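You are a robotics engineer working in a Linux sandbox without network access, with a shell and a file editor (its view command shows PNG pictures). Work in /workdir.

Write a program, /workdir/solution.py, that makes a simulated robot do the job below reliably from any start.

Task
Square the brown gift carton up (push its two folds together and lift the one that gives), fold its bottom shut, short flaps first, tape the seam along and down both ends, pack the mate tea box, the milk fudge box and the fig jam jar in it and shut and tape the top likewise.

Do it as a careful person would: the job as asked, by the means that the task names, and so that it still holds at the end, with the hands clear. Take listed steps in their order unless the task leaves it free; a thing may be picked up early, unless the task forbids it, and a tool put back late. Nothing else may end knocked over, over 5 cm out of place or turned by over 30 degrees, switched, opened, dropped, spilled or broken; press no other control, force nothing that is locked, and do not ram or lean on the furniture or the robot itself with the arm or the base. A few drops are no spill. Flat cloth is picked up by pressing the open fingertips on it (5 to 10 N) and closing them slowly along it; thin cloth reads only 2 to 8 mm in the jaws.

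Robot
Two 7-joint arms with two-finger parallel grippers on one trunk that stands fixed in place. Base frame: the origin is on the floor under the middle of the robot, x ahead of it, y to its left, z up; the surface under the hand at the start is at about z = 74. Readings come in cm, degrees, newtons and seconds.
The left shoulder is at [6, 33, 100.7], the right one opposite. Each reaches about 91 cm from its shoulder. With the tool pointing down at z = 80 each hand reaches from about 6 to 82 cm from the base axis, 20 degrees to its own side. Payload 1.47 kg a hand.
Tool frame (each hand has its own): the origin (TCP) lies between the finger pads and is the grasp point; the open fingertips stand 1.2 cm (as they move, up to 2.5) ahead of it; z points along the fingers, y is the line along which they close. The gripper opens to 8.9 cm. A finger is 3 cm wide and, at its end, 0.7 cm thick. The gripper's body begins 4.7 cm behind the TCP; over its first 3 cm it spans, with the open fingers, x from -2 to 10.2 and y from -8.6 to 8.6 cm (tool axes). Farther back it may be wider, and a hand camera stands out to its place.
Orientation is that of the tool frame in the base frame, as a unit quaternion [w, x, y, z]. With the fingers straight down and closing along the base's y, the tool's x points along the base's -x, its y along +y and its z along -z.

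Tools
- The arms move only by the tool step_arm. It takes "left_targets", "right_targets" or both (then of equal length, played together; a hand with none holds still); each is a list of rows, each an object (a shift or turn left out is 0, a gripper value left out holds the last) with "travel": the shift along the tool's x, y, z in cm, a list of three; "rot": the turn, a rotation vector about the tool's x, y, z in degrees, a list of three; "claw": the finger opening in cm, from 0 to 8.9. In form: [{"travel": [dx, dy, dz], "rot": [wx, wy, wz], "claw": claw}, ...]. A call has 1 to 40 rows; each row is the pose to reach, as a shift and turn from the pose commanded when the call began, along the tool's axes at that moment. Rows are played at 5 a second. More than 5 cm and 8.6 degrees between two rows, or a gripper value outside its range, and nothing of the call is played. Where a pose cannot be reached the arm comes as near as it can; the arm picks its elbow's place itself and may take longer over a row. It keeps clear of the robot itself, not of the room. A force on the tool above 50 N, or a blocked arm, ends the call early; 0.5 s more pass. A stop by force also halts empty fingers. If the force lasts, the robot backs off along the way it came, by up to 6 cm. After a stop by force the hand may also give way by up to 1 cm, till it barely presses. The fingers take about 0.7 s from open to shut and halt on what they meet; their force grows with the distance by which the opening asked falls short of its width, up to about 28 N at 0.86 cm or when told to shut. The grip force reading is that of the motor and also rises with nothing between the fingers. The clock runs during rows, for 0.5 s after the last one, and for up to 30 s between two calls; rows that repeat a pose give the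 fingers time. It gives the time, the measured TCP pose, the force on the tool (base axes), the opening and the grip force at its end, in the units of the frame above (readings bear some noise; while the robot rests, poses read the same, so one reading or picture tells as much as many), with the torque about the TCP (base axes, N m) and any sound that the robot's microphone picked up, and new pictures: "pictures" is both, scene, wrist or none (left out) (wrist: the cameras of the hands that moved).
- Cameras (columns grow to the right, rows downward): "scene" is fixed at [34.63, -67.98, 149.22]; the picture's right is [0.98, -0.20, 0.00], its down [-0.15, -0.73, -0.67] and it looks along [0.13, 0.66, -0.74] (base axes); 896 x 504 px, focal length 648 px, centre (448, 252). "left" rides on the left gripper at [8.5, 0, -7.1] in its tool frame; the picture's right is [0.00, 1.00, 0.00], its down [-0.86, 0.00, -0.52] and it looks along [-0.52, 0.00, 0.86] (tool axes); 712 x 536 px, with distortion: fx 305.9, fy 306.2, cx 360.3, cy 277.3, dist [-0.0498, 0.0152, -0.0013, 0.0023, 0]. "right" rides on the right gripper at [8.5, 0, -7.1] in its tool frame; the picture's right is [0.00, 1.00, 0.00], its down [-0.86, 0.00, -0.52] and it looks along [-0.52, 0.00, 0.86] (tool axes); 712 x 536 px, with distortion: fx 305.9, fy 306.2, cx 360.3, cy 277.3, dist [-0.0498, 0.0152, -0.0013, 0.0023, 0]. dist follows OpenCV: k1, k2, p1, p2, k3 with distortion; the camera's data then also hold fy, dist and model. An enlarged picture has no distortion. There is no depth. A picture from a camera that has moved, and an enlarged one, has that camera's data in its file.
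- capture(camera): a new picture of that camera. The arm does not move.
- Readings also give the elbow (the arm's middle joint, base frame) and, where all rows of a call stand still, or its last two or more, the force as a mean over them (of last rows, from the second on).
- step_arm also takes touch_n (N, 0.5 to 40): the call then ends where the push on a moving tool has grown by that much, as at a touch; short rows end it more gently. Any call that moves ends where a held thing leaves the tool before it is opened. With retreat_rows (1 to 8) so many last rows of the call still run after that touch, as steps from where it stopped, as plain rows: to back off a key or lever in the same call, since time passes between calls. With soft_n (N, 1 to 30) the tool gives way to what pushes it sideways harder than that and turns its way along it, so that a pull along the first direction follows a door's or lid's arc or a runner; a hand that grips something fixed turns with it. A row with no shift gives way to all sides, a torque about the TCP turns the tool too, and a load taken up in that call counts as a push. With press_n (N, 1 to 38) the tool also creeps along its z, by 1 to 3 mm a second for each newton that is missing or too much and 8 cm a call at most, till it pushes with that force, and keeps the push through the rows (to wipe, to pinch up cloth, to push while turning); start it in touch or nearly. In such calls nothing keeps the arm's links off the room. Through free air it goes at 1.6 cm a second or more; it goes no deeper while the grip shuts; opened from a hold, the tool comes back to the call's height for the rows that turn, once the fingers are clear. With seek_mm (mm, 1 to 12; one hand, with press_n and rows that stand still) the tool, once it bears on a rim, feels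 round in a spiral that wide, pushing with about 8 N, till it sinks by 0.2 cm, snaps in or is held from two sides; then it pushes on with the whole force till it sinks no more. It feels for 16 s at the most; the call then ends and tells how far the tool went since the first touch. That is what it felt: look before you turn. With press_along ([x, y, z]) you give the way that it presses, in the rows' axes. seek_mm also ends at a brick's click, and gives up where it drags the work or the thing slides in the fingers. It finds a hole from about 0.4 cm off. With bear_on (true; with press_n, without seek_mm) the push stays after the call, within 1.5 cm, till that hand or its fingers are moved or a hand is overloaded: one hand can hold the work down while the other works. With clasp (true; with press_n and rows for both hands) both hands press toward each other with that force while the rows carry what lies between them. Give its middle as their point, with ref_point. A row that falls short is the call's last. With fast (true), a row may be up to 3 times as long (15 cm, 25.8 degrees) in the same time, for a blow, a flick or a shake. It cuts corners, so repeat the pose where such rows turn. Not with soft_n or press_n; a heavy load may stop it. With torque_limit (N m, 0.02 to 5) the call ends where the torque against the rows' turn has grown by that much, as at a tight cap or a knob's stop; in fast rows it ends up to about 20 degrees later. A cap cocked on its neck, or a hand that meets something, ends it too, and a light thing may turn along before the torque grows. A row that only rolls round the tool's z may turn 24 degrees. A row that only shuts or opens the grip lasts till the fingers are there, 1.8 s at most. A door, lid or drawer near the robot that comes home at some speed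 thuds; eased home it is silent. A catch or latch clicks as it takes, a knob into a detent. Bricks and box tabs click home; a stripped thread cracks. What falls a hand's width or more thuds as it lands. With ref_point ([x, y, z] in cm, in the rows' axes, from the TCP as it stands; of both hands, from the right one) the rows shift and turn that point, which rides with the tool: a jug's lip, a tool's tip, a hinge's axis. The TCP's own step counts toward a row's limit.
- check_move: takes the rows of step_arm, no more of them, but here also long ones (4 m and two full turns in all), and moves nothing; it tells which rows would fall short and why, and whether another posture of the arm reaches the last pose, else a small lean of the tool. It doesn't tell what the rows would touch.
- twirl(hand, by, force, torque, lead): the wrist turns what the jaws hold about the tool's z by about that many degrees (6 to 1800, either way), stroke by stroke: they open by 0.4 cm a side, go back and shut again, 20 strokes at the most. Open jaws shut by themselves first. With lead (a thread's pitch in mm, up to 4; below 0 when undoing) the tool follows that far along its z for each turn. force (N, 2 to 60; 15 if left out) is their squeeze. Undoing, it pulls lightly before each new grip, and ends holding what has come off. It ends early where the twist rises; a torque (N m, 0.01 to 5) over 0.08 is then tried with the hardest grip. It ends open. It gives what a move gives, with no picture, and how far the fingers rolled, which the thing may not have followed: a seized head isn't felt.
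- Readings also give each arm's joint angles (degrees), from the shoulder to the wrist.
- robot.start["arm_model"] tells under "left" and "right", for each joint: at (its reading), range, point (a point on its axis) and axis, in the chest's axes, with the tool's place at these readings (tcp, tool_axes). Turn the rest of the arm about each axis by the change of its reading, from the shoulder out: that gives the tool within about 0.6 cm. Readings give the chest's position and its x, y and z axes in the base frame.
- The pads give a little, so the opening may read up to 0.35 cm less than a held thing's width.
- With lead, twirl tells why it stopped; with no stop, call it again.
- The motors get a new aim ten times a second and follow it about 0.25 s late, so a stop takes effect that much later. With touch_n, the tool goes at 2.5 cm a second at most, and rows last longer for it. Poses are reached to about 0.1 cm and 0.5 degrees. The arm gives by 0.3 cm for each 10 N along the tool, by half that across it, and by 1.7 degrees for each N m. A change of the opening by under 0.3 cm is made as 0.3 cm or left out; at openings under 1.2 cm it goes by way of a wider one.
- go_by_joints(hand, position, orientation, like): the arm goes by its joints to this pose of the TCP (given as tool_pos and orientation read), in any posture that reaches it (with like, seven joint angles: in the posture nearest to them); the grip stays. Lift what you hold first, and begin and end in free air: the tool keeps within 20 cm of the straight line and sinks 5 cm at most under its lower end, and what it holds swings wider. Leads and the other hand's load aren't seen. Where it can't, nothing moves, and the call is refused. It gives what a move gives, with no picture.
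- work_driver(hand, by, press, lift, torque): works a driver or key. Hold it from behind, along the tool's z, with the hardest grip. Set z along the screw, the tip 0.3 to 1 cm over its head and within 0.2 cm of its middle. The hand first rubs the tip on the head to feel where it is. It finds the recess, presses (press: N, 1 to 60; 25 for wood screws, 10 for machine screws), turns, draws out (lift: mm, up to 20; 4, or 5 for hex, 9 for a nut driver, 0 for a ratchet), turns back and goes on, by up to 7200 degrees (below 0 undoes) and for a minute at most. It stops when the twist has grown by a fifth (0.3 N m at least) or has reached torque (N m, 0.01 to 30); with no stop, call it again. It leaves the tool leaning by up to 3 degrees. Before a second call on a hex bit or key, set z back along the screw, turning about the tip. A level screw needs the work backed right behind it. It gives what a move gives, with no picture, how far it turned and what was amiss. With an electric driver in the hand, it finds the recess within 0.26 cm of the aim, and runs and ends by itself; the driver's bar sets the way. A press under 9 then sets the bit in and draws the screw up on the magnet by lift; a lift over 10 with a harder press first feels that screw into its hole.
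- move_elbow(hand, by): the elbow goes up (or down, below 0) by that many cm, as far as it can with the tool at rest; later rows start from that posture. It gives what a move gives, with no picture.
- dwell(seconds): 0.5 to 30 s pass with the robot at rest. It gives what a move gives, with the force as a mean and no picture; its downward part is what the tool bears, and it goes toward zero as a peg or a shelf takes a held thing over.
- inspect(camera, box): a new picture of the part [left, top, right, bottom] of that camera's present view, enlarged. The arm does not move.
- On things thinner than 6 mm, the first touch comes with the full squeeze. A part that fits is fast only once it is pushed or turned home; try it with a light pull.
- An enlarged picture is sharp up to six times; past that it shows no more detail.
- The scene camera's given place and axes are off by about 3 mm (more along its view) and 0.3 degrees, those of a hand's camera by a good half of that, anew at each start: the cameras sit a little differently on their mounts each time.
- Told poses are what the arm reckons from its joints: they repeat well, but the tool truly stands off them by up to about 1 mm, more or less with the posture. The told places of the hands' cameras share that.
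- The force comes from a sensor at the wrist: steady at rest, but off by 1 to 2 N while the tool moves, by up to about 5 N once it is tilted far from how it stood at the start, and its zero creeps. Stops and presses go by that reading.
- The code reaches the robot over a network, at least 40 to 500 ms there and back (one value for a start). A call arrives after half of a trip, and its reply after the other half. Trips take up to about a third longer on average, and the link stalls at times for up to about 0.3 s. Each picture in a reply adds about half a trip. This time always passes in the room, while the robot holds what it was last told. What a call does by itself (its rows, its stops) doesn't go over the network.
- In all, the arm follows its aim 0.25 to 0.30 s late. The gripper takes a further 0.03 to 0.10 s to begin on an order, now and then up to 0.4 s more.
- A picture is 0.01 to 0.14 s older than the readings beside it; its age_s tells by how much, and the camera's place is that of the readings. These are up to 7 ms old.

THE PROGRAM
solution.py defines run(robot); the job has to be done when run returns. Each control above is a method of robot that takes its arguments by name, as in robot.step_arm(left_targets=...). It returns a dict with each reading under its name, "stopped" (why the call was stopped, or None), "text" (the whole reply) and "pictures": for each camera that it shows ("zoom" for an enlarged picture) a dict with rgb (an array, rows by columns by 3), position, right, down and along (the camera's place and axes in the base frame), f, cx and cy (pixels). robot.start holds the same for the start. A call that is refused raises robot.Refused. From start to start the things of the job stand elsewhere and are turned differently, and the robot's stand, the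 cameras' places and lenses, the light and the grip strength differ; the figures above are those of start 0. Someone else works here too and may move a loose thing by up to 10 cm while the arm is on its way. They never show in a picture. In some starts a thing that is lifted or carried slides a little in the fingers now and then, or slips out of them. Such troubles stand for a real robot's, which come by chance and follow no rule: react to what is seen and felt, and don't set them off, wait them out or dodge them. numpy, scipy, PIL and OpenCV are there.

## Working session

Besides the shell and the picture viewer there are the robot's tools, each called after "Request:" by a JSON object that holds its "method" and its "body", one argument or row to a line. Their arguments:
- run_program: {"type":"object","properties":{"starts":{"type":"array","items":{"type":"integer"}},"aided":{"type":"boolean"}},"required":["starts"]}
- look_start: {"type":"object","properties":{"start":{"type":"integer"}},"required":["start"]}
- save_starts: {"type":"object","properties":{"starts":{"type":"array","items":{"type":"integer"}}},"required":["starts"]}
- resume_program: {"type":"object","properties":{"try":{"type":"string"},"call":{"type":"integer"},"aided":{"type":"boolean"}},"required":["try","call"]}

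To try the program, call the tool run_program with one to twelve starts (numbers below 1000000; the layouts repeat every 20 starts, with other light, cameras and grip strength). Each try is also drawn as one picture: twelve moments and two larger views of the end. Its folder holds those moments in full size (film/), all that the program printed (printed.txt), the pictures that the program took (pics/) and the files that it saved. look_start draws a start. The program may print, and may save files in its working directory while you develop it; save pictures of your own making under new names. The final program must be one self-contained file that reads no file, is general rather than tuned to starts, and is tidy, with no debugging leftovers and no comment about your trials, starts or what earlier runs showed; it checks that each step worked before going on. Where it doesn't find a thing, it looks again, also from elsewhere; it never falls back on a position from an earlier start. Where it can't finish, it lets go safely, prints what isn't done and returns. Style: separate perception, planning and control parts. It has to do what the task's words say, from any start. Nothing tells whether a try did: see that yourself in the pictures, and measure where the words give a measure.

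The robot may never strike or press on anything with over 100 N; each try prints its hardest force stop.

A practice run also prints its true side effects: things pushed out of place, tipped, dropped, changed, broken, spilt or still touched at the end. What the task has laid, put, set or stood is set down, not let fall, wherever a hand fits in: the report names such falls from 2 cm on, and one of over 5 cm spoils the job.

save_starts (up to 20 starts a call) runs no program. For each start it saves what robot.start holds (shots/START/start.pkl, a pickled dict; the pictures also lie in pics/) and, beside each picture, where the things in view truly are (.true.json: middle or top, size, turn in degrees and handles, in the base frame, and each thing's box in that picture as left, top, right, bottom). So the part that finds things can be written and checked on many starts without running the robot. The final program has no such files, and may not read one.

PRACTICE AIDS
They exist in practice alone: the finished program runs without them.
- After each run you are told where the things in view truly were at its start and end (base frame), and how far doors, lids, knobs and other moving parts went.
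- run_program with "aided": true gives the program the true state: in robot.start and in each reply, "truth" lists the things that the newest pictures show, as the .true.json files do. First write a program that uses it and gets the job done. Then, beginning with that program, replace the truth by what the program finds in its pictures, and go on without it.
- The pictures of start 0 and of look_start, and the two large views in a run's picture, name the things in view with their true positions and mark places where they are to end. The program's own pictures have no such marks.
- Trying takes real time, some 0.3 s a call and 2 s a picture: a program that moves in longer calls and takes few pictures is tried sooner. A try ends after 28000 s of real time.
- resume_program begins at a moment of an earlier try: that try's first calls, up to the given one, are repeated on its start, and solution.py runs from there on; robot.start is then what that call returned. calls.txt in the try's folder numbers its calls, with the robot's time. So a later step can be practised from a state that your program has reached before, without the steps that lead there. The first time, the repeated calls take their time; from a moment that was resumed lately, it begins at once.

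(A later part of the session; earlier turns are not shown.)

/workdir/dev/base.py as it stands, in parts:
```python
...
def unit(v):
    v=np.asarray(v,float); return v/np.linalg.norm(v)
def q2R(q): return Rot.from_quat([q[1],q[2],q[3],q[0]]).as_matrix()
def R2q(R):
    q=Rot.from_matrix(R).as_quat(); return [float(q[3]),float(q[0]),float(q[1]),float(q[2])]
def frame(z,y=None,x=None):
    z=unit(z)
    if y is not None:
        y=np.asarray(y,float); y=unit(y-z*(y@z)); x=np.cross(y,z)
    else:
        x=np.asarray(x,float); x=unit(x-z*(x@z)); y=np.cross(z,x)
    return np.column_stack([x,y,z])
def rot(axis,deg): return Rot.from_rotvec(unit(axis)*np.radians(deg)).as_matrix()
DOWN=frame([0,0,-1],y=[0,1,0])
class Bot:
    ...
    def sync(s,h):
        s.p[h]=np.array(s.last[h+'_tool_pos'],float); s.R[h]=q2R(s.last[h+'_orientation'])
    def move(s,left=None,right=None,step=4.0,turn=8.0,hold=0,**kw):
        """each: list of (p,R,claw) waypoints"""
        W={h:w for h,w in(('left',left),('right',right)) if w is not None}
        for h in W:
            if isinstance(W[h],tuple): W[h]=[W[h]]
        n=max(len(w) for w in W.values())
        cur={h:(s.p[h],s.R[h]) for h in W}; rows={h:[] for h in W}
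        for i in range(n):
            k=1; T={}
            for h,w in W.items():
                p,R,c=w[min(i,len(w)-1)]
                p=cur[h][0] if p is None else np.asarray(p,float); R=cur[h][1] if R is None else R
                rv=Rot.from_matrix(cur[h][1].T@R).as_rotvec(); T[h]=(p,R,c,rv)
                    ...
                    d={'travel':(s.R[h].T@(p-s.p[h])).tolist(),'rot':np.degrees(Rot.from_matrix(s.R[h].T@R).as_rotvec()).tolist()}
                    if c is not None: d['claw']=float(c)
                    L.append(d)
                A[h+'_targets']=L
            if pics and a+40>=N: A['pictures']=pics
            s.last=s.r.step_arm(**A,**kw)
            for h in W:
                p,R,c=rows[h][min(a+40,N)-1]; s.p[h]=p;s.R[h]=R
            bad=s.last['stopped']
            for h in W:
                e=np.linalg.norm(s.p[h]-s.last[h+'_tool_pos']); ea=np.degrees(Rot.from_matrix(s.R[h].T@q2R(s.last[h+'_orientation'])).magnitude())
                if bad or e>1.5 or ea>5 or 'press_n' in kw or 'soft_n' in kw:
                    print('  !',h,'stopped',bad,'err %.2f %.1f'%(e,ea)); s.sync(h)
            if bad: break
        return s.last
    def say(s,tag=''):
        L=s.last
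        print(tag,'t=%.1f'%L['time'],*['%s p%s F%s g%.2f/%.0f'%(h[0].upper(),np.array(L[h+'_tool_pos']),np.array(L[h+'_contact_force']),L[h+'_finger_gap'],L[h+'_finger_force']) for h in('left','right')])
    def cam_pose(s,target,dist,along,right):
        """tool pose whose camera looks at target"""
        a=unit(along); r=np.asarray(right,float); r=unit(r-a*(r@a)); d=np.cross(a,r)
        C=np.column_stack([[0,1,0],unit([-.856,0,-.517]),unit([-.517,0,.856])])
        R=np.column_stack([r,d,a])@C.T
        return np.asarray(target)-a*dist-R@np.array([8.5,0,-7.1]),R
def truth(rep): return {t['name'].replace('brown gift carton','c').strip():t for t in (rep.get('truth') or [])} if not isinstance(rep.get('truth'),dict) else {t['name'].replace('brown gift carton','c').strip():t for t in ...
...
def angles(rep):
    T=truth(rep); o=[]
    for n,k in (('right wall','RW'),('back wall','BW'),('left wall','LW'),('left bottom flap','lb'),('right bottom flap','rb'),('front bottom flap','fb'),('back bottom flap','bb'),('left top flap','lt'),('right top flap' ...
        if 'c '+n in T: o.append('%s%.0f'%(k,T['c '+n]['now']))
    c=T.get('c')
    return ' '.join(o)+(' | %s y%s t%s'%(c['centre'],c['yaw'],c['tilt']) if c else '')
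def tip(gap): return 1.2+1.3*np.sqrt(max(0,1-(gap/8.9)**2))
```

```bash
cd /workdir; d=$(ls -d runs/* | tail -1); cat $d/printed.txt; ls $d/pics | grep png | tr '\n' ' '
```

```text
  ! left stopped stopped in row 10 (left hand): the force on the tool changed by as much as was asked; the commanded pose now lies on the row's line, as far along as the tool got err 0.73 0.2
Ltouch t=5.6 L p[53.19  8.29 76.28] F[0.5 0.  0.5] g0.00/23 R p[ 37.44 -34.81  79.58] F[ 0.6 -0.2  0. ] g4.05/0
[53.18  8.3  76.55]
  ! right stopped stopped in row 9 (right hand): the force on the tool changed by as much as was asked; the commanded pose now lies on the row's line, as far along as the tool got err 0.87 0.3
Rtouch t=8.0 L p[53.18  8.29 76.28] F[0.5 0.  0. ] g0.00/22 R p[ 37.5  -34.81  77.45] F[ 1.2 -0.1  1.5] g4.01/0
[ 37.5  -34.78  77.58]
 t=8.8 L p[52.76  7.1  76.39] F[ 0.7  0.2 -0.1] g0.00/23 R p[ 37.46 -34.79  77.55] F[ 0.3 -0.3 -0.2] g4.05/0
RW2 BW178 LW2 lb0 rb-0 fb0 bb0 lt0 rt-0 ft0 bt0 | [47.9, -6.2, 74.2] y-110.0 t0
0 t=10.6 L p[52.76  7.09 76.39] F[0.7 0.1 0. ] g0.00/23 R p[ 37.6  -34.42  77.61] F[ 0.3 -0.4  0.4] g4.05/0
    RW2 BW178 LW2 lb0 rb-0 fb0 bb0 lt0 rt-0 ft0 bt0 | [47.9, -6.2, 74.2] y-110.0 t0
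1 t=12.2 L p[52.76  7.09 76.4 ] F[0.7 0.1 0. ] g0.00/22 R p[ 37.73 -34.05  77.6 ] F[ 0.5 -0.2  0.3] g4.05/0
    RW2 BW178 LW2 lb0 rb-0 fb0 bb0 lt0 rt-0 ft0 bt0 | [47.9, -6.2, 74.2] y-110.0 t0
2 t=13.9 L p[52.76  7.09 76.39] F[0.6 0.2 0.1] g0.00/23 R p[ 37.92 -33.66  77.61] F[ 0.3 -0.1  0.2] g4.05/0
    RW2 BW178 LW2 lb0 rb-0 fb0 bb0 lt0 rt-0 ft0 bt0 | [47.9, -6.2, 74.2] y-110.0 t0
3 t=15.5 L p[52.76  7.09 76.39] F[0.6 0.1 0. ] g0.00/22 R p[ 38.   -33.35  77.63] F[0.2 0.1 0.2] g4.05/0
    RW2 BW178 LW2 lb0 rb-0 fb0 bb0 lt0 rt-0 ft0 bt0 | [47.9, -6.2, 74.2] y-110.0 t0
4 t=17.2 L p[52.76  7.09 76.39] F[0.6 0.2 0. ] g0.00/23 R p[ 38.1  -32.92  77.6 ] F[ 0.4 -0.3 -0.3] g4.05/0
    RW2 BW178 LW2 lb0 rb-0 fb0 bb0 lt0 rt-0 ft0 bt0 | [48.0, -6.1, 74.2] y-110.0 t0
5 t=18.8 L p[52.8   7.13 76.42] F[1.3 1.3 0.2] g0.00/23 R p[ 38.3  -32.53  77.56] F[-0.3 -1.2 -0.4] g4.05/1
    RW2 BW178 LW2 lb0 rb-0 fb0 bb0 lt0 rt-0 ft0 bt0 | [48.2, -5.8, 74.2] y-110.0 t0
6 t=20.5 L p[52.85  7.25 76.42] F[1.7 3.5 0.6] g0.00/23 R p[ 38.42 -32.3   77.53] F[-1.2 -4.2 -0.4] g4.12/2
    RW2 BW178 LW2 lb0 rb-0 fb0 bb0 lt0 rt-0 ft0 bt0 | [48.2, -5.6, 74.2] y-110.0 t0
7 t=22.1 L p[52.88  7.29 76.42] F[1.7 4.1 0.7] g0.00/23 R p[ 38.55 -31.94  77.57] F[-1.4 -3.9 -0.3] g4.08/2
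    RW2 BW178 LW2 lb0 rb-0 fb0 bb0 lt0 rt-0 ft0 bt0 | [48.2, -5.6, 74.3] y-110.0 t1
8 t=23.8 L p[52.87  7.27 76.41] F[1.8 3.8 0.5] g0.00/23 R p[ 38.7  -31.51  77.59] F[-0.8 -3.3 -0.2] g4.08/2
    RW2 BW178 LW2 lb0 rb-0 fb0 bb0 lt0 rt-0 ft0 bt0 | [48.2, -5.6, 74.5] y-110.0 t2
9 t=26.0 L p[52.87  7.28 76.41] F[1.8 3.8 0.6] g0.00/22 R p[ 38.88 -31.18  77.6 ] F[-0.9 -3.1  0.3] g4.08/2
    RW2 BW178 LW2 lb0 rb-0 fb-0 bb0 lt0 rt-0 ft0 bt0 | [48.2, -5.6, 74.7] y-110.0 t2
10 t=27.7 L p[52.94  7.42 76.42] F[2.6 5.9 0.7] g0.00/23 R p[ 38.98 -30.95  77.58] F[-1.9 -6.5  0.4] g4.12/4
    RW2 BW178 LW2 lb0 rb-0 fb-0 bb0 lt0 rt-0 ft0 bt0 | [48.3, -5.4, 74.7] y-110.0 t2
11 t=29.3 L p[53.04  7.46 76.56] F[3.1 7.6 3.1] g0.00/23 R p[ 39.07 -30.67  77.6 ] F[-2.7 -9.   0.3] g4.16/4
    RW2 BW178 LW2 lb0 rb-0 fb-0 bb0 lt0 rt-0 ft0 bt0 | [48.4, -5.2, 74.7] y-110.0 t2
000_left.png 000_right.png 000_scene.png 005_left.png 005_right.png 005_scene.png 006_scene.png 007_scene.png 008_scene.png 009_scene.png 010_scene.png 011_scene.png 012_scene.png 013_scene.png 014_scene.png 015_scene.png 016_scene.png 017_scene.png 018_right.png 
```

```bash
cd /workdir; cat >> dev/base.py <<'E'
_log=open('log.txt','w')
def print(*a):
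    _log.write(' '.join(str(x) for x in a)+'\n'); _log.flush()
E
sed -i "s/print('  !',h,'stopped',bad,/print('  !',h,'stopped',(bad or '')[:70],/" dev/base.py
cat > dev/e2.py <<'E'
def run(robot):
    b=Bot(robot)
    T=truth(robot.start); c=np.array(T['c']['centre']); a=np.radians(T['c']['yaw'])
    u=np.array([np.cos(a),np.sin(a),0]); v=np.cross(Z,u); c[2]=74
    FL=c-12*u; H=c+12*u; FR=c+29.2*u
    RL=frame(-Z,x=-u)
    RR=frame(-Z,x=u)
    g=5.0
    pl=FL-2.3*u+Z*(0.1+tip(g))
    pr=FR+2.5*u+Z*(0.1+tip(g))
    b.move(left=[(pl+15*Z,RL,g),(pl+1*Z,RL,g)],right=[(pr+15*Z,RR,g),(pr+1*Z,RR,g)])
    r=b.move(left=(pl-1*Z,None,None),touch_n=3,step=0.3); b.say('Ltouch'); print(pl,r['left_joint angles'])
    pl=b.p['left']+0.12*Z
    r=b.move(right=(pr-1*Z,None,None),touch_n=3,step=0.3); b.say('Rtouch'); print(pr,r['right_joint angles'])
    pr=b.p['right']+0.12*Z
    r=b.move(left=(pl+.7*u,None,None),right=(pr,None,None),pictures='both'); b.say(); print(angles(r))
    r=b.move(right=(pr-3*u,None,None),touch_n=4,step=0.3); b.say('touch')
    for i in range(14):
        r=b.move(right=(b.p['right']-0.3*u+0.25*Z,None,None),hold=2,step=0.2,pictures='scene'); b.say(i); print('   ',angles(r))
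        if np.linalg.norm(r['right_contact_force'])>42: break
    robot.capture(camera='right')
E
cat dev/base.py dev/e2.py > solution.py; cat > last.sh <<'E'
#!/bin/bash
d=$(ls -d /workdir/runs/* | tail -1); echo $d; cat $d/log.txt
E
chmod +x last.sh
```

```text
(no output)
```

Request:
{"method": "run_program", "body": {
  "starts": [0],
  "aided": true
}}

```text
start 0: the program crashed; ended at 6 s after 3 calls; force stops 0; side effects: none; picture: runs/004_start0/film.png
truly, at the start (base frame, cm): brown gift carton middle [47.9, -6.2, 74.2], turned -110.0 degrees; mate tea box middle [42.2, 16.9, 76.0], turned -154.0 degrees; brown gift carton inside top [43.7, -4.7, 82.8], turned -110.0 degrees; milk fudge box middle [54.4, 27.5, 75.5], turned 64.0 degrees; fig jam jar middle [41.1, 29.4, 77.0], turned -80.0 degrees; brown gift carton back bottom flap middle [33.4, -19.1, 75.2], turned to 0.0 degrees (shut 90.0, open 0.0); brown gift carton back wall middle [42.2, -22.2, 75.2], turned to 178.0 degrees (shut 90.0, open 0.0); brown gift carton right bottom flap middle [32.6, -22.5, 74.5], turned to -0.0 degrees (shut 90.0, open 0.0); brown gift carton front bottom flap middle [39.1, -3.1, 74.2], turned to 0.0 degrees (shut 90.0, open 0.0); brown gift carton right wall middle [41.0, -25.6, 74.5], turned to 2.0 degrees (shut 90.0, open 0.0); brown gift carton left bottom flap middle [40.7, 0.1, 74.9], turned to 0.0 degrees (shut 90.0, open 0.0); brown gift carton left wall middle [49.1, -2.9, 74.9], turned to 2.0 degrees (shut 90.0, open 0.0); brown gift carton back top flap middle [51.0, -25.4, 75.2], turned to 0.0 degrees (shut 90.0, open 0.0); brown gift carton right top flap middle [49.5, -28.6, 74.5], turned to -0.0 degrees (shut 90.0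, open 0.0); brown gift carton front top flap middle [56.8, -9.4, 74.2], turned to 0.0 degrees (shut 90.0, open 0.0); brown gift carton left top flap middle [57.6, -6.0, 74.9], turned to 0.0 degrees (shut 90.0, open 0.0)
truly, at the end (base frame, cm): brown gift carton middle [47.9, -6.2, 74.2], turned -110.0 degrees; mate tea box middle [42.2, 16.9, 76.0], turned -154.0 degrees; brown gift carton inside top [43.7, -4.7, 82.8], turned -110.0 degrees; milk fudge box middle [54.4, 27.5, 75.5], turned 64.0 degrees; fig jam jar middle [41.1, 29.4, 77.0], turned -80.0 degrees; brown gift carton right wall middle [41.0, -25.6, 74.5], turned to 2.0 degrees (shut 90.0, open 0.0); brown gift carton back wall middle [42.2, -22.2, 75.2], turned to 178.0 degrees (shut 90.0, open 0.0); brown gift carton right bottom flap middle [32.6, -22.5, 74.5], turned to -0.0 degrees (shut 90.0, open 0.0); brown gift carton back bottom flap middle [33.4, -19.1, 75.2], turned to 0.0 degrees (shut 90.0, open 0.0); brown gift carton left bottom flap middle [40.7, 0.1, 74.9], turned to 0.0 degrees (shut 90.0, open 0.0); brown gift carton left wall middle [49.1, -2.9, 74.9], turned to 2.0 degrees (shut 90.0, open 0.0); brown gift carton right top flap middle [49.5, -28.6, 74.5], turned to -0.0 degrees (shut 90.0, open 0.0); brown gift carton back top flap middle [51.0, -25.4, 75.2], turned to 0.0 degrees (shut 90.0, open 0.0); brown gift carton front bottom flap middle [39.1, -3.1, 74.2], turned to 0.0 degrees (shut 90.0, open 0.0); brown gift carton left top flap middle [57.6, -6.0, 74.9], turned to 0.0 degrees (shut 90.0, open 0.0); red tape gun middle [47.9, -48.6, 76.9], turned 10.0 degrees
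truly, parts that move: brown gift carton back bottom flap turns from 90 (shut) to 0 (open) degrees: 0 at the start, 0 to 0 on the way, 0 at the end; brown gift carton back wall turns from 90 (shut) to 0 (open) degrees: 178 at the start, 178 to 178 on the way, 178 at the end; brown gift carton right bottom flap turns from 90 (shut) to 0 (open) degrees: -0 at the start, -0 to -0 on the way, -0 at the end; brown gift carton front bottom flap turns from 90 (shut) to 0 (open) degrees: 0 at the start, 0 to 0 on the way, 0 at the end; brown gift carton right wall turns from 90 (shut) to 0 (open) degrees: 2 at the start, 2 to 2 on the way, 2 at the end; brown gift carton left bottom flap turns from 90 (shut) to 0 (open) degrees: 0 at the start, 0 to 0 on the way, 0 at the end; brown gift carton left wall turns from 90 (shut) to 0 (open) degrees: 2 at the start, 2 to 2 on the way, 2 at the end; brown gift carton back top flap turns from 90 (shut) to 0 (open) degrees: 0 at the start, 0 to 0 on the way, 0 at the end
Traceback (most recent call last):
  File "solution.py", line 98, in run
    r=b.move(left=(pl-1*Z,None,None),touch_n=3,step=0.3); b.say('Ltouch'); print(pl,r['left_joint angles'])
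  File "solution.py", line 56, in move
    s.last=s.r.step_arm(**A,**kw)
           ~~~~~~~~~~~~^^^^^^^^^^
Refused: row 1 steps farther than a row can; nothing moved
```

```bash
cd /workdir; ./last.sh
```

```text
/workdir/runs/004_start0
  ! left stopped  err 21.14 36.8
  ! right stopped  err 19.94 19.9
  ! left stopped  err 9.49 0.5
```

```bash
cd /workdir; cat > dev/kin.py <<'E'
class Kin:
    def __init__(s,start,h):
        m=start['arm_model'][h]; s.h=h
        s.at=np.radians(m['at']); s.lim=np.radians(m['range'])
        o=np.array(start['chest position']); 
        s.pt=np.array(m['point'])+o; s.ax=np.array([unit(a) for a in m['axis']])
        s.tcp=np.array(m['tcp'])+o
        U,_,V=np.linalg.svd(np.array(m['tool_axes']).T); s.R0=U@V
        s.K=[np.array([[0,-a[2],a[1]],[a[2],0,-a[0]],[-a[1],a[0],0]]) for a in s.ax]
    def fk(s,q):
        R=np.eye(3); t=np.zeros(3); P=[];A=[]
        for i in range(7):
            P.append(R@s.pt[i]+t); A.append(R@s.ax[i])
            d=q[i]-s.at[i]; Ri=np.eye(3)+np.sin(d)*s.K[i]+(1-np.cos(d))*s.K[i]@s.K[i]
            t=t+R@(s.pt[i]-Ri@s.pt[i]); R=R@Ri
        return R@s.tcp+t,R@s.R0,np.array(P),np.array(A)
    def ik(s,p,R,q,n=60,pull=0.0,ref=None):
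        q=np.array(q,float)
        for it in range(n):
            pp,RR,P,A=s.fk(q)
            e=np.r_[(p-pp)/30,cv2.Rodrigues(R@RR.T)[0].ravel()]
            J=np.vstack([np.cross(A,pp-P).T/30,A.T])
            Ji=J.T@np.linalg.inv(J@J.T+1e-3*np.eye(6))
            dq=Ji@e
            if pull and it<n-8:
                mid=s.lim.mean(1); half=(s.lim[:,1]-s.lim[:,0])/2
                g=-((q-mid)/half)**7 if ref is None else (ref-q)
                dq+=pull*(np.eye(7)-Ji@J)@g
            elif np.abs(e).max()<2e-4: break
            q=np.clip(q+dq*min(1,0.3/max(1e-9,np.abs(dq).max())),s.lim[:,0],s.lim[:,1])
        pp,RR,P,A=s.fk(q)
        return q,np.linalg.norm(p-pp)+30*np.linalg.norm(cv2.Rodrigues(R@RR.T)[0])
    def margin(s,q): return np.degrees(min((q-s.lim[:,0]).min(),(s.lim[:,1]-q).min()))
E
sed -i 's/RL=frame(-Z,x=-u)/RL=frame(-Z,x=-v)/; s/RR=frame(-Z,x=u)/RR=RL/; s/g=5.0/g=0/; s/pl=FL-2.3/pl=FL-1.6/; s/FR+2.5/FR+1.8/' dev/e2.py
cat dev/base.py dev/kin.py dev/e2.py > solution.py
```

```text
(no output)
```

Request:
{"method": "run_program", "body": {
  "starts": [0],
  "aided": true
}}

```text
start 0: the program ran to its end; ended at 30 s after 20 calls; force stops 0; side effects: gift carton is still touched; gift carton left is still touched; gift carton back is still touched; picture: runs/005_start0/film.png
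truly, at the start (base frame, cm): brown gift carton middle [47.9, -6.2, 74.2], turned -110.0 degrees; mate tea box middle [42.2, 16.9, 76.0], turned -154.0 degrees; brown gift carton inside top [43.7, -4.7, 82.8], turned -110.0 degrees; milk fudge box middle [54.4, 27.5, 75.5], turned 64.0 degrees; fig jam jar middle [41.1, 29.4, 77.0], turned -80.0 degrees; brown gift carton back bottom flap middle [33.4, -19.1, 75.2], turned to 0.0 degrees (shut 90.0, open 0.0); brown gift carton back wall middle [42.2, -22.2, 75.2], turned to 178.0 degrees (shut 90.0, open 0.0); brown gift carton right bottom flap middle [32.6, -22.5, 74.5], turned to -0.0 degrees (shut 90.0, open 0.0); brown gift carton front bottom flap middle [39.1, -3.1, 74.2], turned to 0.0 degrees (shut 90.0, open 0.0); brown gift carton right wall middle [41.0, -25.6, 74.5], turned to 2.0 degrees (shut 90.0, open 0.0); brown gift carton left bottom flap middle [40.7, 0.1, 74.9], turned to 0.0 degrees (shut 90.0, open 0.0); brown gift carton left wall middle [49.1, -2.9, 74.9], turned to 2.0 degrees (shut 90.0, open 0.0); brown gift carton back top flap middle [51.0, -25.4, 75.2], turned to 0.0 degrees (shut 90.0, open 0.0); brown gift carton right top flap middle [49.5, -28.6, 74.5], turned to -0.0 degrees (shut 90.0, open 0.0); brown gift carton front top flap middle [56.8, -9.4, 74.2], turned to 0.0 degrees (shut 90.0, open 0.0); brown gift carton left top flap middle [57.6, -6.0, 74.9], turned to 0.0 degrees (shut 90.0, open 0.0)
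truly, at the end (base frame, cm): brown gift carton middle [49.1, -3.6, 74.2], turned -110.0 degrees; mate tea box middle [42.2, 16.9, 76.0], turned -154.0 degrees; brown gift carton inside top [44.9, -2.0, 82.8], turned -110.0 degrees; milk fudge box middle [54.4, 27.5, 75.5], turned 64.0 degrees; fig jam jar middle [41.1, 29.4, 77.0], turned -80.0 degrees; brown gift carton left wall middle [50.4, 0.0, 76.5], turned to 13.1 degrees (shut 90.0, open 0.0); brown gift carton right wall middle [42.1, -22.7, 76.1], turned to 13.1 degrees (shut 90.0, open 0.0); brown gift carton left bottom flap middle [41.9, 3.0, 76.5], turned to 0.0 degrees (shut 90.0, open 0.0); brown gift carton left top flap middle [58.8, -3.1, 76.5], turned to 0.0 degrees (shut 90.0, open 0.0); brown gift carton back wall middle [43.4, -19.1, 78.4], turned to 166.9 degrees (shut 90.0, open 0.0); brown gift carton right bottom flap middle [33.6, -19.6, 76.1], turned to -0.0 degrees (shut 90.0, open 0.0); brown gift carton right top flap middle [50.5, -25.8, 76.1], turned to -0.0 degrees (shut 90.0, open 0.0); brown gift carton front bottom flap middle [40.3, -0.4, 74.2], turned to 0.0 degrees (shut 90.0, open 0.0); brown gift carton front top flap middle [57.9, -6.8, 74.2], turned to 0.0 degrees (shut 90.0, open 0.0); brown gift carton back bottom flap middle [34.6, -15.9, 78.4], turned to 0.0 degrees (shut 90.0, open 0.0); brown gift carton back top flap middle [52.2, -22.4, 78.4], turned to 0.0 degrees (shut 90.0, open 0.0)
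truly, parts that move: brown gift carton back bottom flap turns from 90 (shut) to 0 (open) degrees: 0 at the start, 0 to 0 on the way, 0 at the end; brown gift carton back wall turns from 90 (shut) to 0 (open) degrees: 178 at the start, 166.9 to 178 on the way, 166.9 at the end; brown gift carton right bottom flap turns from 90 (shut) to 0 (open) degrees: -0 at the start, -0 to -0 on the way, -0 at the end; brown gift carton front bottom flap turns from 90 (shut) to 0 (open) degrees: 0 at the start, 0 to 0 on the way, 0 at the end; brown gift carton right wall turns from 90 (shut) to 0 (open) degrees: 2 at the start, 2 to 13.1 on the way, 13.1 at the end; brown gift carton left bottom flap turns from 90 (shut) to 0 (open) degrees: 0 at the start, 0 to 0 on the way, 0 at the end; brown gift carton left wall turns from 90 (shut) to 0 (open) degrees: 2 at the start, 2 to 13.1 on the way, 13.1 at the end; brown gift carton back top flap turns from 90 (shut) to 0 (open) degrees: 0 at the start, 0 to 0 on the way, 0 at the end
```

```bash
cd /workdir; ./last.sh
```

```text
/workdir/runs/005_start0
  ! left stopped stopped in row 6 (left hand): the force on the tool changed by as much err 0.84 0.3
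Ltouch t=4.8 L p[52.54  6.56 76.44] F[0.1 0.2 0.6] g0.00/22 R p[ 37.32 -35.37  77.64] F[ 0.2 -0.1 -0.1] g0.00/22
[52.55  6.58 76.6 ] [31.5, 29.6, -2.0, 113.0, 1.5, 37.7, -171.3]
  ! right stopped stopped in row 6 (right hand): the force on the tool changed by as muc err 0.84 0.2
Rtouch t=6.6 L p[52.54  6.55 76.44] F[ 0.  -0.1  0.2] g0.00/23 R p[ 37.31 -35.32  76.44] F[0.2 0.3 0.3] g0.00/22
[ 37.3  -35.33  76.6 ] [54.6, -4.5, -61.3, 160.8, -10.6, 21.7, -156.6]
 t=7.5 L p[52.32  5.87 76.55] F[0.1 0.1 0.2] g0.00/23 R p[ 37.29 -35.32  76.52] F[0.2 0.2 0.3] g0.00/22
RW2 BW178 LW2 lb0 rb-0 fb0 bb0 lt0 rt-0 ft0 bt0 | [47.9, -6.2, 74.2] y-110.0 t0
  ! right stopped stopped in row 6 (right hand): the force on the tool changed by as muc err 1.86 0.1
touch t=9.4 L p[52.37  6.04 76.6 ] F[0.4 1.2 0.2] g0.00/23 R p[ 37.72 -34.25  76.5 ] F[-0.4 -0.9  0.3] g0.00/23
0 t=10.8 L p[52.4   6.13 76.61] F[1.1 2.6 0.4] g0.00/23 R p[ 37.74 -34.12  76.71] F[-1.  -3.1 -0.6] g0.00/22
    RW2 BW178 LW2 lb0 rb-0 fb0 bb0 lt0 rt-0 ft0 bt0 | [48.2, -5.7, 74.2] y-110.0 t0
1 t=12.2 L p[52.49  6.31 76.62] F[1.8 4.8 0.7] g0.00/22 R p[ 37.82 -33.9   77.  ] F[-1.9 -5.2 -0.6] g0.00/22
    RW2 BW178 LW2 lb0 rb-0 fb0 bb0 lt0 rt-0 ft0 bt0 | [48.3, -5.5, 74.3] y-110.0 t1
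2 t=13.7 L p[52.58  6.43 76.63] F[2.5 6.5 1. ] g0.00/22 R p[ 37.82 -33.71  77.17] F[-2.6 -7.3 -0.3] g0.00/23
    RW2 BW178 LW2 lb0 rb-0 fb0 bb0 lt0 rt-0 ft0 bt0 | [48.3, -5.4, 74.4] y-110.0 t1
3 t=15.1 L p[52.68  6.62 76.63] F[3.2 8.5 1.3] g0.00/23 R p[ 37.93 -33.52  77.4 ] F[-3.4 -9.3 -0.3] g0.00/23
    RW2 BW178 LW2 lb0 rb-0 fb0 bb0 lt0 rt-0 ft0 bt0 | [48.4, -5.2, 74.4] y-110.0 t1
4 t=16.6 L p[52.75  6.8  76.64] F[ 3.7 10.4  1.3] g0.00/23 R p[ 38.03 -33.31  77.64] F[ -4.1 -11.2   0.1] g0.00/23
    RW2 BW178 LW2 lb0 rb-0 fb0 bb0 lt0 rt-0 ft0 bt0 | [48.5, -5.0, 74.5] y-110.0 t1
5 t=18.0 L p[52.83  6.97 76.63] F[ 4.4 12.2  1.6] g0.00/22 R p[ 38.08 -33.12  77.9 ] F[ -5.1 -13.3   0.3] g0.00/22
    RW2 BW178 LW2 lb0 rb-0 fb0 bb0 lt0 rt-0 ft0 bt0 | [48.6, -4.8, 74.6] y-110.0 t2
6 t=19.5 L p[52.9   7.14 76.65] F[ 5.3 14.1  1.9] g0.00/22 R p[ 38.12 -32.83  78.16] F[ -5.5 -14.4   0.4] g0.00/22
    RW7 BW173 LW7 lb0 rb-0 fb0 bb0 lt0 rt-0 ft0 bt0 | [48.6, -4.6, 74.2] y-110.0 t0
7 t=20.9 L p[52.94  7.26 76.65] F[ 6.  15.7  1.9] g0.00/23 R p[ 38.19 -32.67  78.35] F[ -6.4 -17.6   1.3] g0.00/22
    RW8 BW172 LW8 lb0 rb-0 fb0 bb0 lt0 rt-0 ft0 bt0 | [48.7, -4.5, 74.2] y-110.0 t0
8 t=22.4 L p[53.01  7.38 76.64] F[ 6.4 17.   2.1] g0.00/22 R p[ 38.24 -32.5   78.6 ] F[ -6.9 -19.1   1.9] g0.00/23
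    RW9 BW171 LW9 lb0 rb-0 fb0 bb0 lt0 rt-0 ft0 bt0 | [48.7, -4.4, 74.2] y-110.0 t0
9 t=23.8 L p[53.08  7.54 76.65] F[ 7.1 19.1  2.2] g0.00/22 R p[ 38.31 -32.28  78.8 ] F[ -8.  -21.5   2.3] g0.00/22
    RW10 BW170 LW10 lb0 rb-0 fb0 bb0 lt0 rt-0 ft0 bt0 | [48.8, -4.2, 74.2] y-110.0 t0
10 t=25.3 L p[53.16  7.72 76.65] F[ 7.6 21.   2.5] g0.00/23 R p[ 38.39 -32.1   79.08] F[ -9.1 -23.3   3.4] g0.00/22
    RW11 BW169 LW11 lb0 rb-0 fb0 bb0 lt0 rt-0 ft0 bt0 | [48.9, -4.0, 74.2] y-110.0 t0
11 t=26.8 L p[53.2   7.81 76.66] F[ 8.2 22.6  2.7] g0.00/22 R p[ 38.47 -31.91  79.38] F[ -9.4 -25.2   3.5] g0.00/22
    RW12 BW168 LW12 lb0 rb-0 fb0 bb0 lt0 rt-0 ft0 bt0 | [48.9, -3.9, 74.2] y-110.0 t0
12 t=28.2 L p[53.25  7.96 76.65] F[ 8.9 24.3  2.7] g0.00/23 R p[ 38.61 -31.72  79.62] F[-10.6 -27.1   4.4] g0.00/22
    RW12 BW168 LW12 lb0 rb-0 fb0 bb0 lt0 rt-0 ft0 bt0 | [49.0, -3.7, 74.2] y-110.0 t0
13 t=29.6 L p[53.32  8.11 76.65] F[ 9.5 26.5  2.8] g0.00/22 R p[ 38.66 -31.5   79.83] F[-11.  -30.    5.4] g0.00/22
    RW13 BW167 LW13 lb0 rb-0 fb0 bb0 lt0 rt-0 ft0 bt0 | [49.1, -3.6, 74.2] y-110.0 t0
```

```bash
cd /workdir
cat > dev/e2.py <<'E'
def run(robot):
    b=Bot(robot)
    T=truth(robot.start); c=np.array(T['c']['centre']); a=np.radians(T['c']['yaw'])
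    u=np.array([np.cos(a),np.sin(a),0]); v=np.cross(Z,u); c[2]=74
    FL=c-12*u; H=c+12*u; FR=c+29.2*u
    R0=frame(-Z,x=-v)
    pl=FL-1.6*u+Z*2.58
    pr=FR+1.8*u+Z*2.58
    b.move(left=[(pl+15*Z,R0,0),(pl+1*Z,R0,0)],right=[(pr+15*Z,R0,0),(pr+1*Z,R0,0)])
    b.move(left=[(pl,None,None),(pl+.8*u,None,None)],right=[(pr,None,None),(pr-u,None,None)],step=0.5)
    pl=pl+.8*u; pr=pr-u
    r=b.move(left=(pl+1.7*u,None,None),right=(pr-1.7*u,None,None),step=0.4,hold=2); b.say('sq')
    def pose(th,ex):
        t=np.radians(th); tl=np.clip((th-35)*0.9,0,65)
        RL=rot(v,-tl)@R0
        if (RL[:,2]@u)<0: RL=rot(v,tl)@R0
        tipL=pl-2.5*Z+ex*u+Z*0.7*np.sin(np.radians(tl))
        return (tipL-2.5*RL[:,2],RL,None),(pr+17*(np.cos(t)-1)*u+(17*np.sin(t)-0.6-np.interp(th,[10,60],[0,1.0]))*Z-ex*u,R0,None)
    prev=2
    for th,ex in((8,1.7),(15,1.0),(30,.5),(50,.3),(70,.2),(90,.1),(70,0.1),(50,.1),(30,.1),(105,0),(80,0),(60,0),(120,0),(90,0),(60,0)):
        L=[pose(x,ex) for x in np.linspace(prev,th,2+int(abs(th-prev)/5))[1:]]; prev=th
        r=b.move(left=[l[0] for l in L],right=[l[1] for l in L],step=1.5,hold=3,pictures='scene'); b.say(th); print('   ',angles(r))
    r=b.move(left=(b.p['left']-3*u+5*Z,None,None),right=(b.p['right']+2*u+10*Z,None,None),hold=20,pictures='both'); print(angles(r))
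    robot.dwell(seconds=20); print(angles(robot.capture(camera='scene')))
E
cat dev/base.py dev/kin.py dev/e2.py > solution.py
```

```text
(no output)
```

Request:
{"method": "run_program", "body": {
  "starts": [0],
  "aided": true
}}

```text
start 0: the program ran to its end; ended at 69 s after 21 calls; force stops 1, the hardest at 59 N; side effects: none; picture: runs/006_start0/film.png
truly, at the start (base frame, cm): brown gift carton middle [47.9, -6.2, 74.2], turned -110.0 degrees; mate tea box middle [42.2, 16.9, 76.0], turned -154.0 degrees; brown gift carton inside top [43.7, -4.7, 82.8], turned -110.0 degrees; milk fudge box middle [54.4, 27.5, 75.5], turned 64.0 degrees; fig jam jar middle [41.1, 29.4, 77.0], turned -80.0 degrees; brown gift carton back bottom flap middle [33.4, -19.1, 75.2], turned to 0.0 degrees (shut 90.0, open 0.0); brown gift carton back wall middle [42.2, -22.2, 75.2], turned to 178.0 degrees (shut 90.0, open 0.0); brown gift carton right bottom flap middle [32.6, -22.5, 74.5], turned to -0.0 degrees (shut 90.0, open 0.0); brown gift carton front bottom flap middle [39.1, -3.1, 74.2], turned to 0.0 degrees (shut 90.0, open 0.0); brown gift carton right wall middle [41.0, -25.6, 74.5], turned to 2.0 degrees (shut 90.0, open 0.0); brown gift carton left bottom flap middle [40.7, 0.1, 74.9], turned to 0.0 degrees (shut 90.0, open 0.0); brown gift carton left wall middle [49.1, -2.9, 74.9], turned to 2.0 degrees (shut 90.0, open 0.0); brown gift carton back top flap middle [51.0, -25.4, 75.2], turned to 0.0 degrees (shut 90.0, open 0.0); brown gift carton right top flap middle [49.5, -28.6, 74.5], turned to -0.0 degrees (shut 90.0, open 0.0); brown gift carton front top flap middle [56.8, -9.4, 74.2], turned to 0.0 degrees (shut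 90.0, open 0.0); brown gift carton left top flap middle [57.6, -6.0, 74.9], turned to 0.0 degrees (shut 90.0, open 0.0)
truly, at the end (base frame, cm): brown gift carton middle [48.2, -5.9, 74.2], turned -110.0 degrees; mate tea box middle [42.2, 16.9, 76.0], turned -154.0 degrees; brown gift carton inside top [44.0, -4.4, 82.8], turned -110.0 degrees; brown gift carton left wall middle [50.9, 1.5, 81.8], turned to 59.3 degrees (shut 90.0, open 0.0); brown gift carton left bottom flap middle [42.4, 4.5, 81.8], turned to -0.0 degrees (shut 90.0, open 0.0); brown gift carton left top flap middle [59.4, -1.6, 81.8], turned to -0.0 degrees (shut 90.0, open 0.0); brown gift carton back wall middle [45.3, -14.1, 89.2], turned to 120.7 degrees (shut 90.0, open 0.0); brown gift carton right wall middle [42.7, -21.4, 81.6], turned to 59.3 degrees (shut 90.0, open 0.0); brown gift carton front bottom flap middle [39.4, -2.7, 74.2], turned to 0.1 degrees (shut 90.0, open 0.0); brown gift carton front top flap middle [57.1, -9.1, 74.2], turned to 0.0 degrees (shut 90.0, open 0.0); brown gift carton back bottom flap middle [36.5, -10.9, 89.2], turned to 0.0 degrees (shut 90.0, open 0.0); brown gift carton back top flap middle [54.2, -17.2, 89.2], turned to 0.0 degrees (shut 90.0, open 0.0); brown gift carton right bottom flap middle [34.2, -18.4, 81.6], turned to -0.0 degrees (shut 90.0, open 0.0); brown gift carton right top flap middle [51.1, -24.5, 81.6], turned to -0.0 degrees (shut 90.0, open 0.0); red tape gun middle [47.9, -48.6, 76.9], turned 10.0 degrees; leaflet middle [78.5, -12.9, 87.3], turned -83.0 degrees
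truly, parts that move: brown gift carton back bottom flap turns from 90 (shut) to 0 (open) degrees: 0 at the start, 0 to 0 on the way, 0 at the end; brown gift carton back wall turns from 90 (shut) to 0 (open) degrees: 178 at the start, 47.1 to 178 on the way, 120.7 at the end; brown gift carton right bottom flap turns from 90 (shut) to 0 (open) degrees: -0 at the start, -0 to -0 on the way, -0 at the end; brown gift carton front bottom flap turns from 90 (shut) to 0 (open) degrees: 0 at the start, 0 to 0.1 on the way, 0.1 at the end; brown gift carton right wall turns from 90 (shut) to 0 (open) degrees: 2 at the start, 2 to 132.9 on the way, 59.3 at the end; brown gift carton left bottom flap turns from 90 (shut) to 0 (open) degrees: 0 at the start, 0 to 0 on the way, -0 at the end; brown gift carton left wall turns from 90 (shut) to 0 (open) degrees: 2 at the start, 2 to 132.9 on the way, 59.3 at the end; brown gift carton back top flap turns from 90 (shut) to 0 (open) degrees: 0 at the start, 0 to 0 on the way, 0 at the end
```

```bash
cd /workdir; ./last.sh
```

```text
/workdir/runs/006_start0
  ! left stopped  err 2.09 1.9
sq t=6.5 L p[52.66  6.08 76.75] F[ 8.8 23.2  5.1] g0.00/22 R p[ 37.79 -33.89  76.49] F[-10.8 -27.5   8.7] g0.00/22
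  ! left stopped  err 1.57 1.8
  ! right stopped  err 1.67 2.0
8 t=8.3 L p[52.42  5.61 76.76] F[15.6 38.9  7.5] g0.00/23 R p[ 37.54 -34.08  77.93] F[-14.7 -36.8   2.6] g0.00/22
    RW6 BW174 LW7 lb0 fb0 bb0 lt0 rt-0 ft0 bt0 | [48.1, -5.9, 74.2] y-110.0 t0
  ! left stopped stopped in row 3 (right hand): the force on the tool passed its limit  err 1.00 1.8
  ! right stopped stopped in row 3 (right hand): the force on the tool passed its limit  err 2.13 1.9
15 t=9.3 L p[52.46  5.71 76.8 ] F[0.6 2.8 1.5] g0.00/23 R p[ 37.6  -34.17  78.66] F[-1.1 -4.4 -0.3] g0.29/6
    RW6 BW174 LW6 lb0 fb0 bb0 lt0 rt-0 ft0 bt0 | [48.1, -6.1, 74.3] y-110.0 t1
30 t=11.6 L p[52.69  6.31 76.72] F[ 4.4 13.1  4.5] g0.00/22 R p[ 38.46 -32.15  84.14] F[ -6.2 -15.7   5.5] g0.08/2
    RW27 BW153 LW27 lb0 rb-0 fb0 bb0 lt0 rt-0 ft0 bt0 | [48.3, -5.6, 74.2] y-110.0 t0
50 t=13.8 L p[52.79  6.93 76.6 ] F[ 4.2 12.1  1.7] g0.00/22 R p[ 39.89 -28.65  88.7 ] F[ -4.5 -12.5  11.6] g0.04/0
    RW48 BW132 LW48 lb0 rb-0 fb0 bb0 lt0 rt-0 ft0 bt0 | [48.3, -5.6, 74.2] y-109.0 t0
70 t=16.1 L p[52.98  7.56 76.37] F[ 3.3 10.3 -1.4] g0.00/23 R p[ 41.69 -23.69  91.89] F[-6.6 -7.9 18.8] g0.00/0
    RW70 BW110 LW70 lb0 rb-0 fb0 bb0 lt0 rt-0 ft0 bt0 | [48.3, -5.6, 74.3] y-109.0 t1
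90 t=18.3 L p[53.06  7.74 76.08] F[ 2.5  5.  -1.4] g0.00/22 R p[ 43.79 -17.99  92.99] F[-1.8 -1.1 15. ] g0.00/0
    RW93 BW87 LW93 lb0 rb-0 fb0 bb0 lt0 rt-0 ft0 bt0 | [48.2, -5.9, 74.5] y-109.0 t2
70 t=20.6 L p[52.91  7.26 76.43] F[ 3.1  5.6 -1.1] g0.00/23 R p[ 41.8  -23.77  91.99] F[-3.  -7.  18.5] g0.00/0
    RW71 BW109 LW71 lb0 rb-0 fb0 bb0 lt0 rt-0 ft0 bt0 | [48.2, -5.9, 74.3] y-109.0 t1
50 t=22.8 L p[52.7   6.62 76.7 ] F[2.3 7.3 2.4] g0.00/22 R p[ 40.   -28.79  88.87] F[ -2.9 -12.8  14.7] g0.00/0
    RW49 BW131 LW49 lb0 rb-0 fb0 bb0 lt0 rt-0 ft0 bt0 | [48.2, -5.9, 74.2] y-109.0 t0
30 t=25.1 L p[52.62  6.07 76.77] F[3.2 7.2 4.5] g0.00/22 R p[ 38.52 -32.22  84.26] F[-1.9 -7.6  4.2] g0.00/0
    RW29 BW151 LW29 lb0 rb-0 fb0 bb0 lt0 rt-0 ft0 bt0 | [48.2, -5.8, 74.2] y-110.0 t0
105 t=29.6 L p[53.25  8.1  76.74] F[-2.4  5.9 17.8] g0.00/23 R p[ 45.18 -13.78  92.35] F[-1.1  2.5 11.8] g0.00/0
    RW110 BW70 LW110 lb0 rb-0 fb0 bb0 lt0 rt-0 ft0 bt0 | [48.2, -5.9, 74.8] y-109.0 t3
80 t=32.0 L p[52.96  7.41 76.4 ] F[ 2.5  3.1 -0.9] g0.00/23 R p[ 42.76 -20.95  92.78] F[-0.6 -2.9 16.5] g0.00/0
    RW82 BW98 LW82 lb0 rb-0 fb0 bb0 lt0 rt-0 ft0 bt0 | [48.2, -6.0, 74.2] y-109.0 t0
60 t=34.2 L p[52.74  6.71 76.86] F[1.  4.  4.6] g0.00/23 R p[ 40.88 -26.55  90.69] F[ -2.6 -10.8  19. ] g0.00/0
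    RW60 BW120 LW60 lb0 rb-0 fb0 bb0 lt0 rt-0 ft0 bt0 | [48.2, -6.0, 74.2] y-109.0 t0
120 t=38.1 L p[53.27  8.16 76.94] F[-5.4  8.9 21.7] g0.00/23 R p[ 46.29 -10.48  89.8 ] F[-2.1 -4.   0.2] g0.00/0
    RW133 BW47 LW133 lb-0 rb-0 fb0 bb0 lt-0 rt-0 ft0 bt0 | [47.3, -8.7, 75.2] y-109.0 t2
90 t=40.8 L p[52.93  7.48 76.16] F[ 0.7 -0.1 -0.2] g0.00/23 R p[ 43.64 -18.08  92.86] F[-2.1  2.1 13.4] g0.00/0
    RW98 BW82 LW98 lb-0 rb-0 fb0 bb0 lt-0 rt-0 ft0 bt0 | [47.5, -7.7, 74.2] y-109.0 t0
60 t=43.4 L p[52.82  6.92 76.67] F[1.4 4.8 1.9] g0.00/23 R p[ 40.74 -26.53  90.59] F[-5.2 -9.6 18. ] g0.00/0
    RW59 BW121 LW60 lb-0 rb-0 fb0 bb0 lt-0 rt-0 ft0 bt0 | [48.3, -5.9, 74.2] y-109.0 t0
RW59 BW121 LW59 lb-0 rb-0 fb0 bb0 lt-0 rt-0 ft0 bt0 | [48.2, -5.9, 74.2] y-110.0 t0
RW59 BW121 LW59 lb-0 rb-0 fb0 bb0 lt-0 rt-0 ft0 bt0 | [48.2, -5.9, 74.2] y-110.0 t0
```

```bash
cd /workdir; python3 - <<'E'
s=open('dev/base.py').read()
a=s.index("            for h in W:\n                p,R,c=rows[h][min(a+40,N)-1]"); b=s.index("            if bad: break")
s=s[:a]+'''            bad=s.last['stopped']
            for h in W:
                path=[(s.p[h],s.R[h],None)]+rows[h][a:a+40]
                s.p[h],s.R[h],_=path[-1]
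                mp=np.array(s.last[h+'_tool_pos']); mR=q2R(s.last[h+'_orientation']); F=np.linalg.norm(s.last[h+'_contact_force'])
                e=np.linalg.norm(s.p[h]-mp); ea=np.degrees(Rot.from_matrix(s.R[h].T@mR).magnitude())
                if bad or 'press_n' in kw or 'soft_n' in kw or e>0.6+0.12*F or ea>2+0.3*F:
                    if not(bad and 'as much as was asked' in bad): print('  !',h,'stopped',(bad or '')[:200],'err %.2f %.1f'%(e,ea),[l for l in s.last['text'].split('\\n') if l.split(':')[0] not in s.last][:3],s.last[h+'_joint angles'])
                    s.sync(h)
'''+s[b:]
s=s.replace("    def say(s","""    def q(s,h): return np.radians(s.last[h+'_joint angles'])
    def joints(s,h,p,R,like=None):
        kw={} if like is None else {'like':np.degrees(like).tolist()}
        s.last=s.r.go_by_joints(hand=h,position=[float(x) for x in p],orientation=R2q(R),**kw); s.sync(h)
        print('  joints',h,s.last[h+'_joint angles'],s.last['stopped'],'err %.2f'%np.linalg.norm(s.p[h]-p))
    def say(s""")
open('dev/base.py','w').write(s)
E
cat >> dev/base.py <<'E'
E
cat > dev/view.py <<'E'
import numpy as np, cv2, json
def load(path):
    c=json.load(open(path+'.json')); im=cv2.imread(path+'.png')
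    for k in('position','right','down','along'): c[k]=np.array(c[k],float)
    c['im']=im; return c
def KD(c): return np.array([[c['f'],0,c['cx']],[0,c.get('fy',c['f']),c['cy']],[0,0,1]]),np.array(c.get('dist',[0]*5),float)
def proj(c,P):
    P=np.asarray(P,float).reshape(-1,3); R=np.array([c['right'],c['down'],c['along']]); K,D=KD(c)
    return cv2.projectPoints((P-c['position'])@R.T,np.zeros(3),np.zeros(3),K,D)[0][:,0]
def ortho(c,o,e1,e2,r1,r2,s=20,grid=True):
    a=np.arange(r1[0],r1[1],1/s); b=np.arange(r2[0],r2[1],1/s)
    A,B=np.meshgrid(a,b); P=np.asarray(o)+A[...,None]*e1+B[...,None]*e2
    uv=proj(c,P).reshape(*A.shape,2).astype(np.float32)
    im=cv2.remap(c['im'],uv[...,0],uv[...,1],cv2.INTER_CUBIC)
    if grid:
        ov=im.copy()
        for x in range(int(np.ceil(r1[0])),int(r1[1])+1):
            X=int(round((x-r1[0])*s)); cv2.line(ov,(X,0),(X,im.shape[0]),(255,255,0) if x%5 else (0,0,255),1)
        for y in range(int(np.ceil(r2[0])),int(r2[1])+1):
            Y=int(round((y-r2[0])*s)); cv2.line(ov,(0,Y),(im.shape[1],Y),(255,255,0) if y%5 else (0,0,255),1)
        im=cv2.addWeighted(im,.7,ov,.3,0)
        for x in range(int(np.ceil(r1[0]/5))*5,int(r1[1])+1,5): cv2.putText(im,str(x),(int((x-r1[0])*s)+2,12),0,.45,(0,0,255),1)
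        for y in range(int(np.ceil(r2[0]/5))*5,int(r2[1])+1,5): cv2.putText(im,str(y),(2,int((y-r2[0])*s)-2),0,.45,(0,0,255),1)
    return im
def ray(c,uv):
    K,D=KD(c); x=cv2.undistortPoints(np.array([[uv]],float),K,D)[0,0]
    d=c['right']*x[0]+c['down']*x[1]+c['along']; return d/np.linalg.norm(d)
def tri(obs):
    A=np.zeros((3,3));b=np.zeros(3)
    for c,uv in obs:
        d=ray(c,uv); M=np.eye(3)-np.outer(d,d); A+=M;b+=M@c['position']
    p=np.linalg.solve(A,b); return p,[float(np.linalg.norm(proj(c,p)[0]-uv)) for c,uv in obs]
E
cat > dev/e3.py <<'E'
def run(robot):
    b=Bot(robot)
    P=np.array([42,-22,108.])
    pl,RL=b.cam_pose(P+[0,0,6],42,[0,-1,-0.05],[1,0,0])
    print(pl,RL)
    RR=rot(Z,-90)@DOWN
    b.move(right=(P,DOWN,8.9))
    b.move(left=[(pl,RL,None)])
    b.say()
    for R,g in((DOWN,8.9),(DOWN,0),(rot(Z,-90)@DOWN,0),(rot(Z,-90)@DOWN,4),(rot(Z,-90)@DOWN,8.9)):
        b.move(right=(P,R,g),hold=5); b.say(); print(b.last['right_orientation'])
        robot.inspect(camera='left',box=[230,160,490,400])
E
cat dev/base.py dev/kin.py dev/e3.py > solution.py
```

```text
(no output)
```

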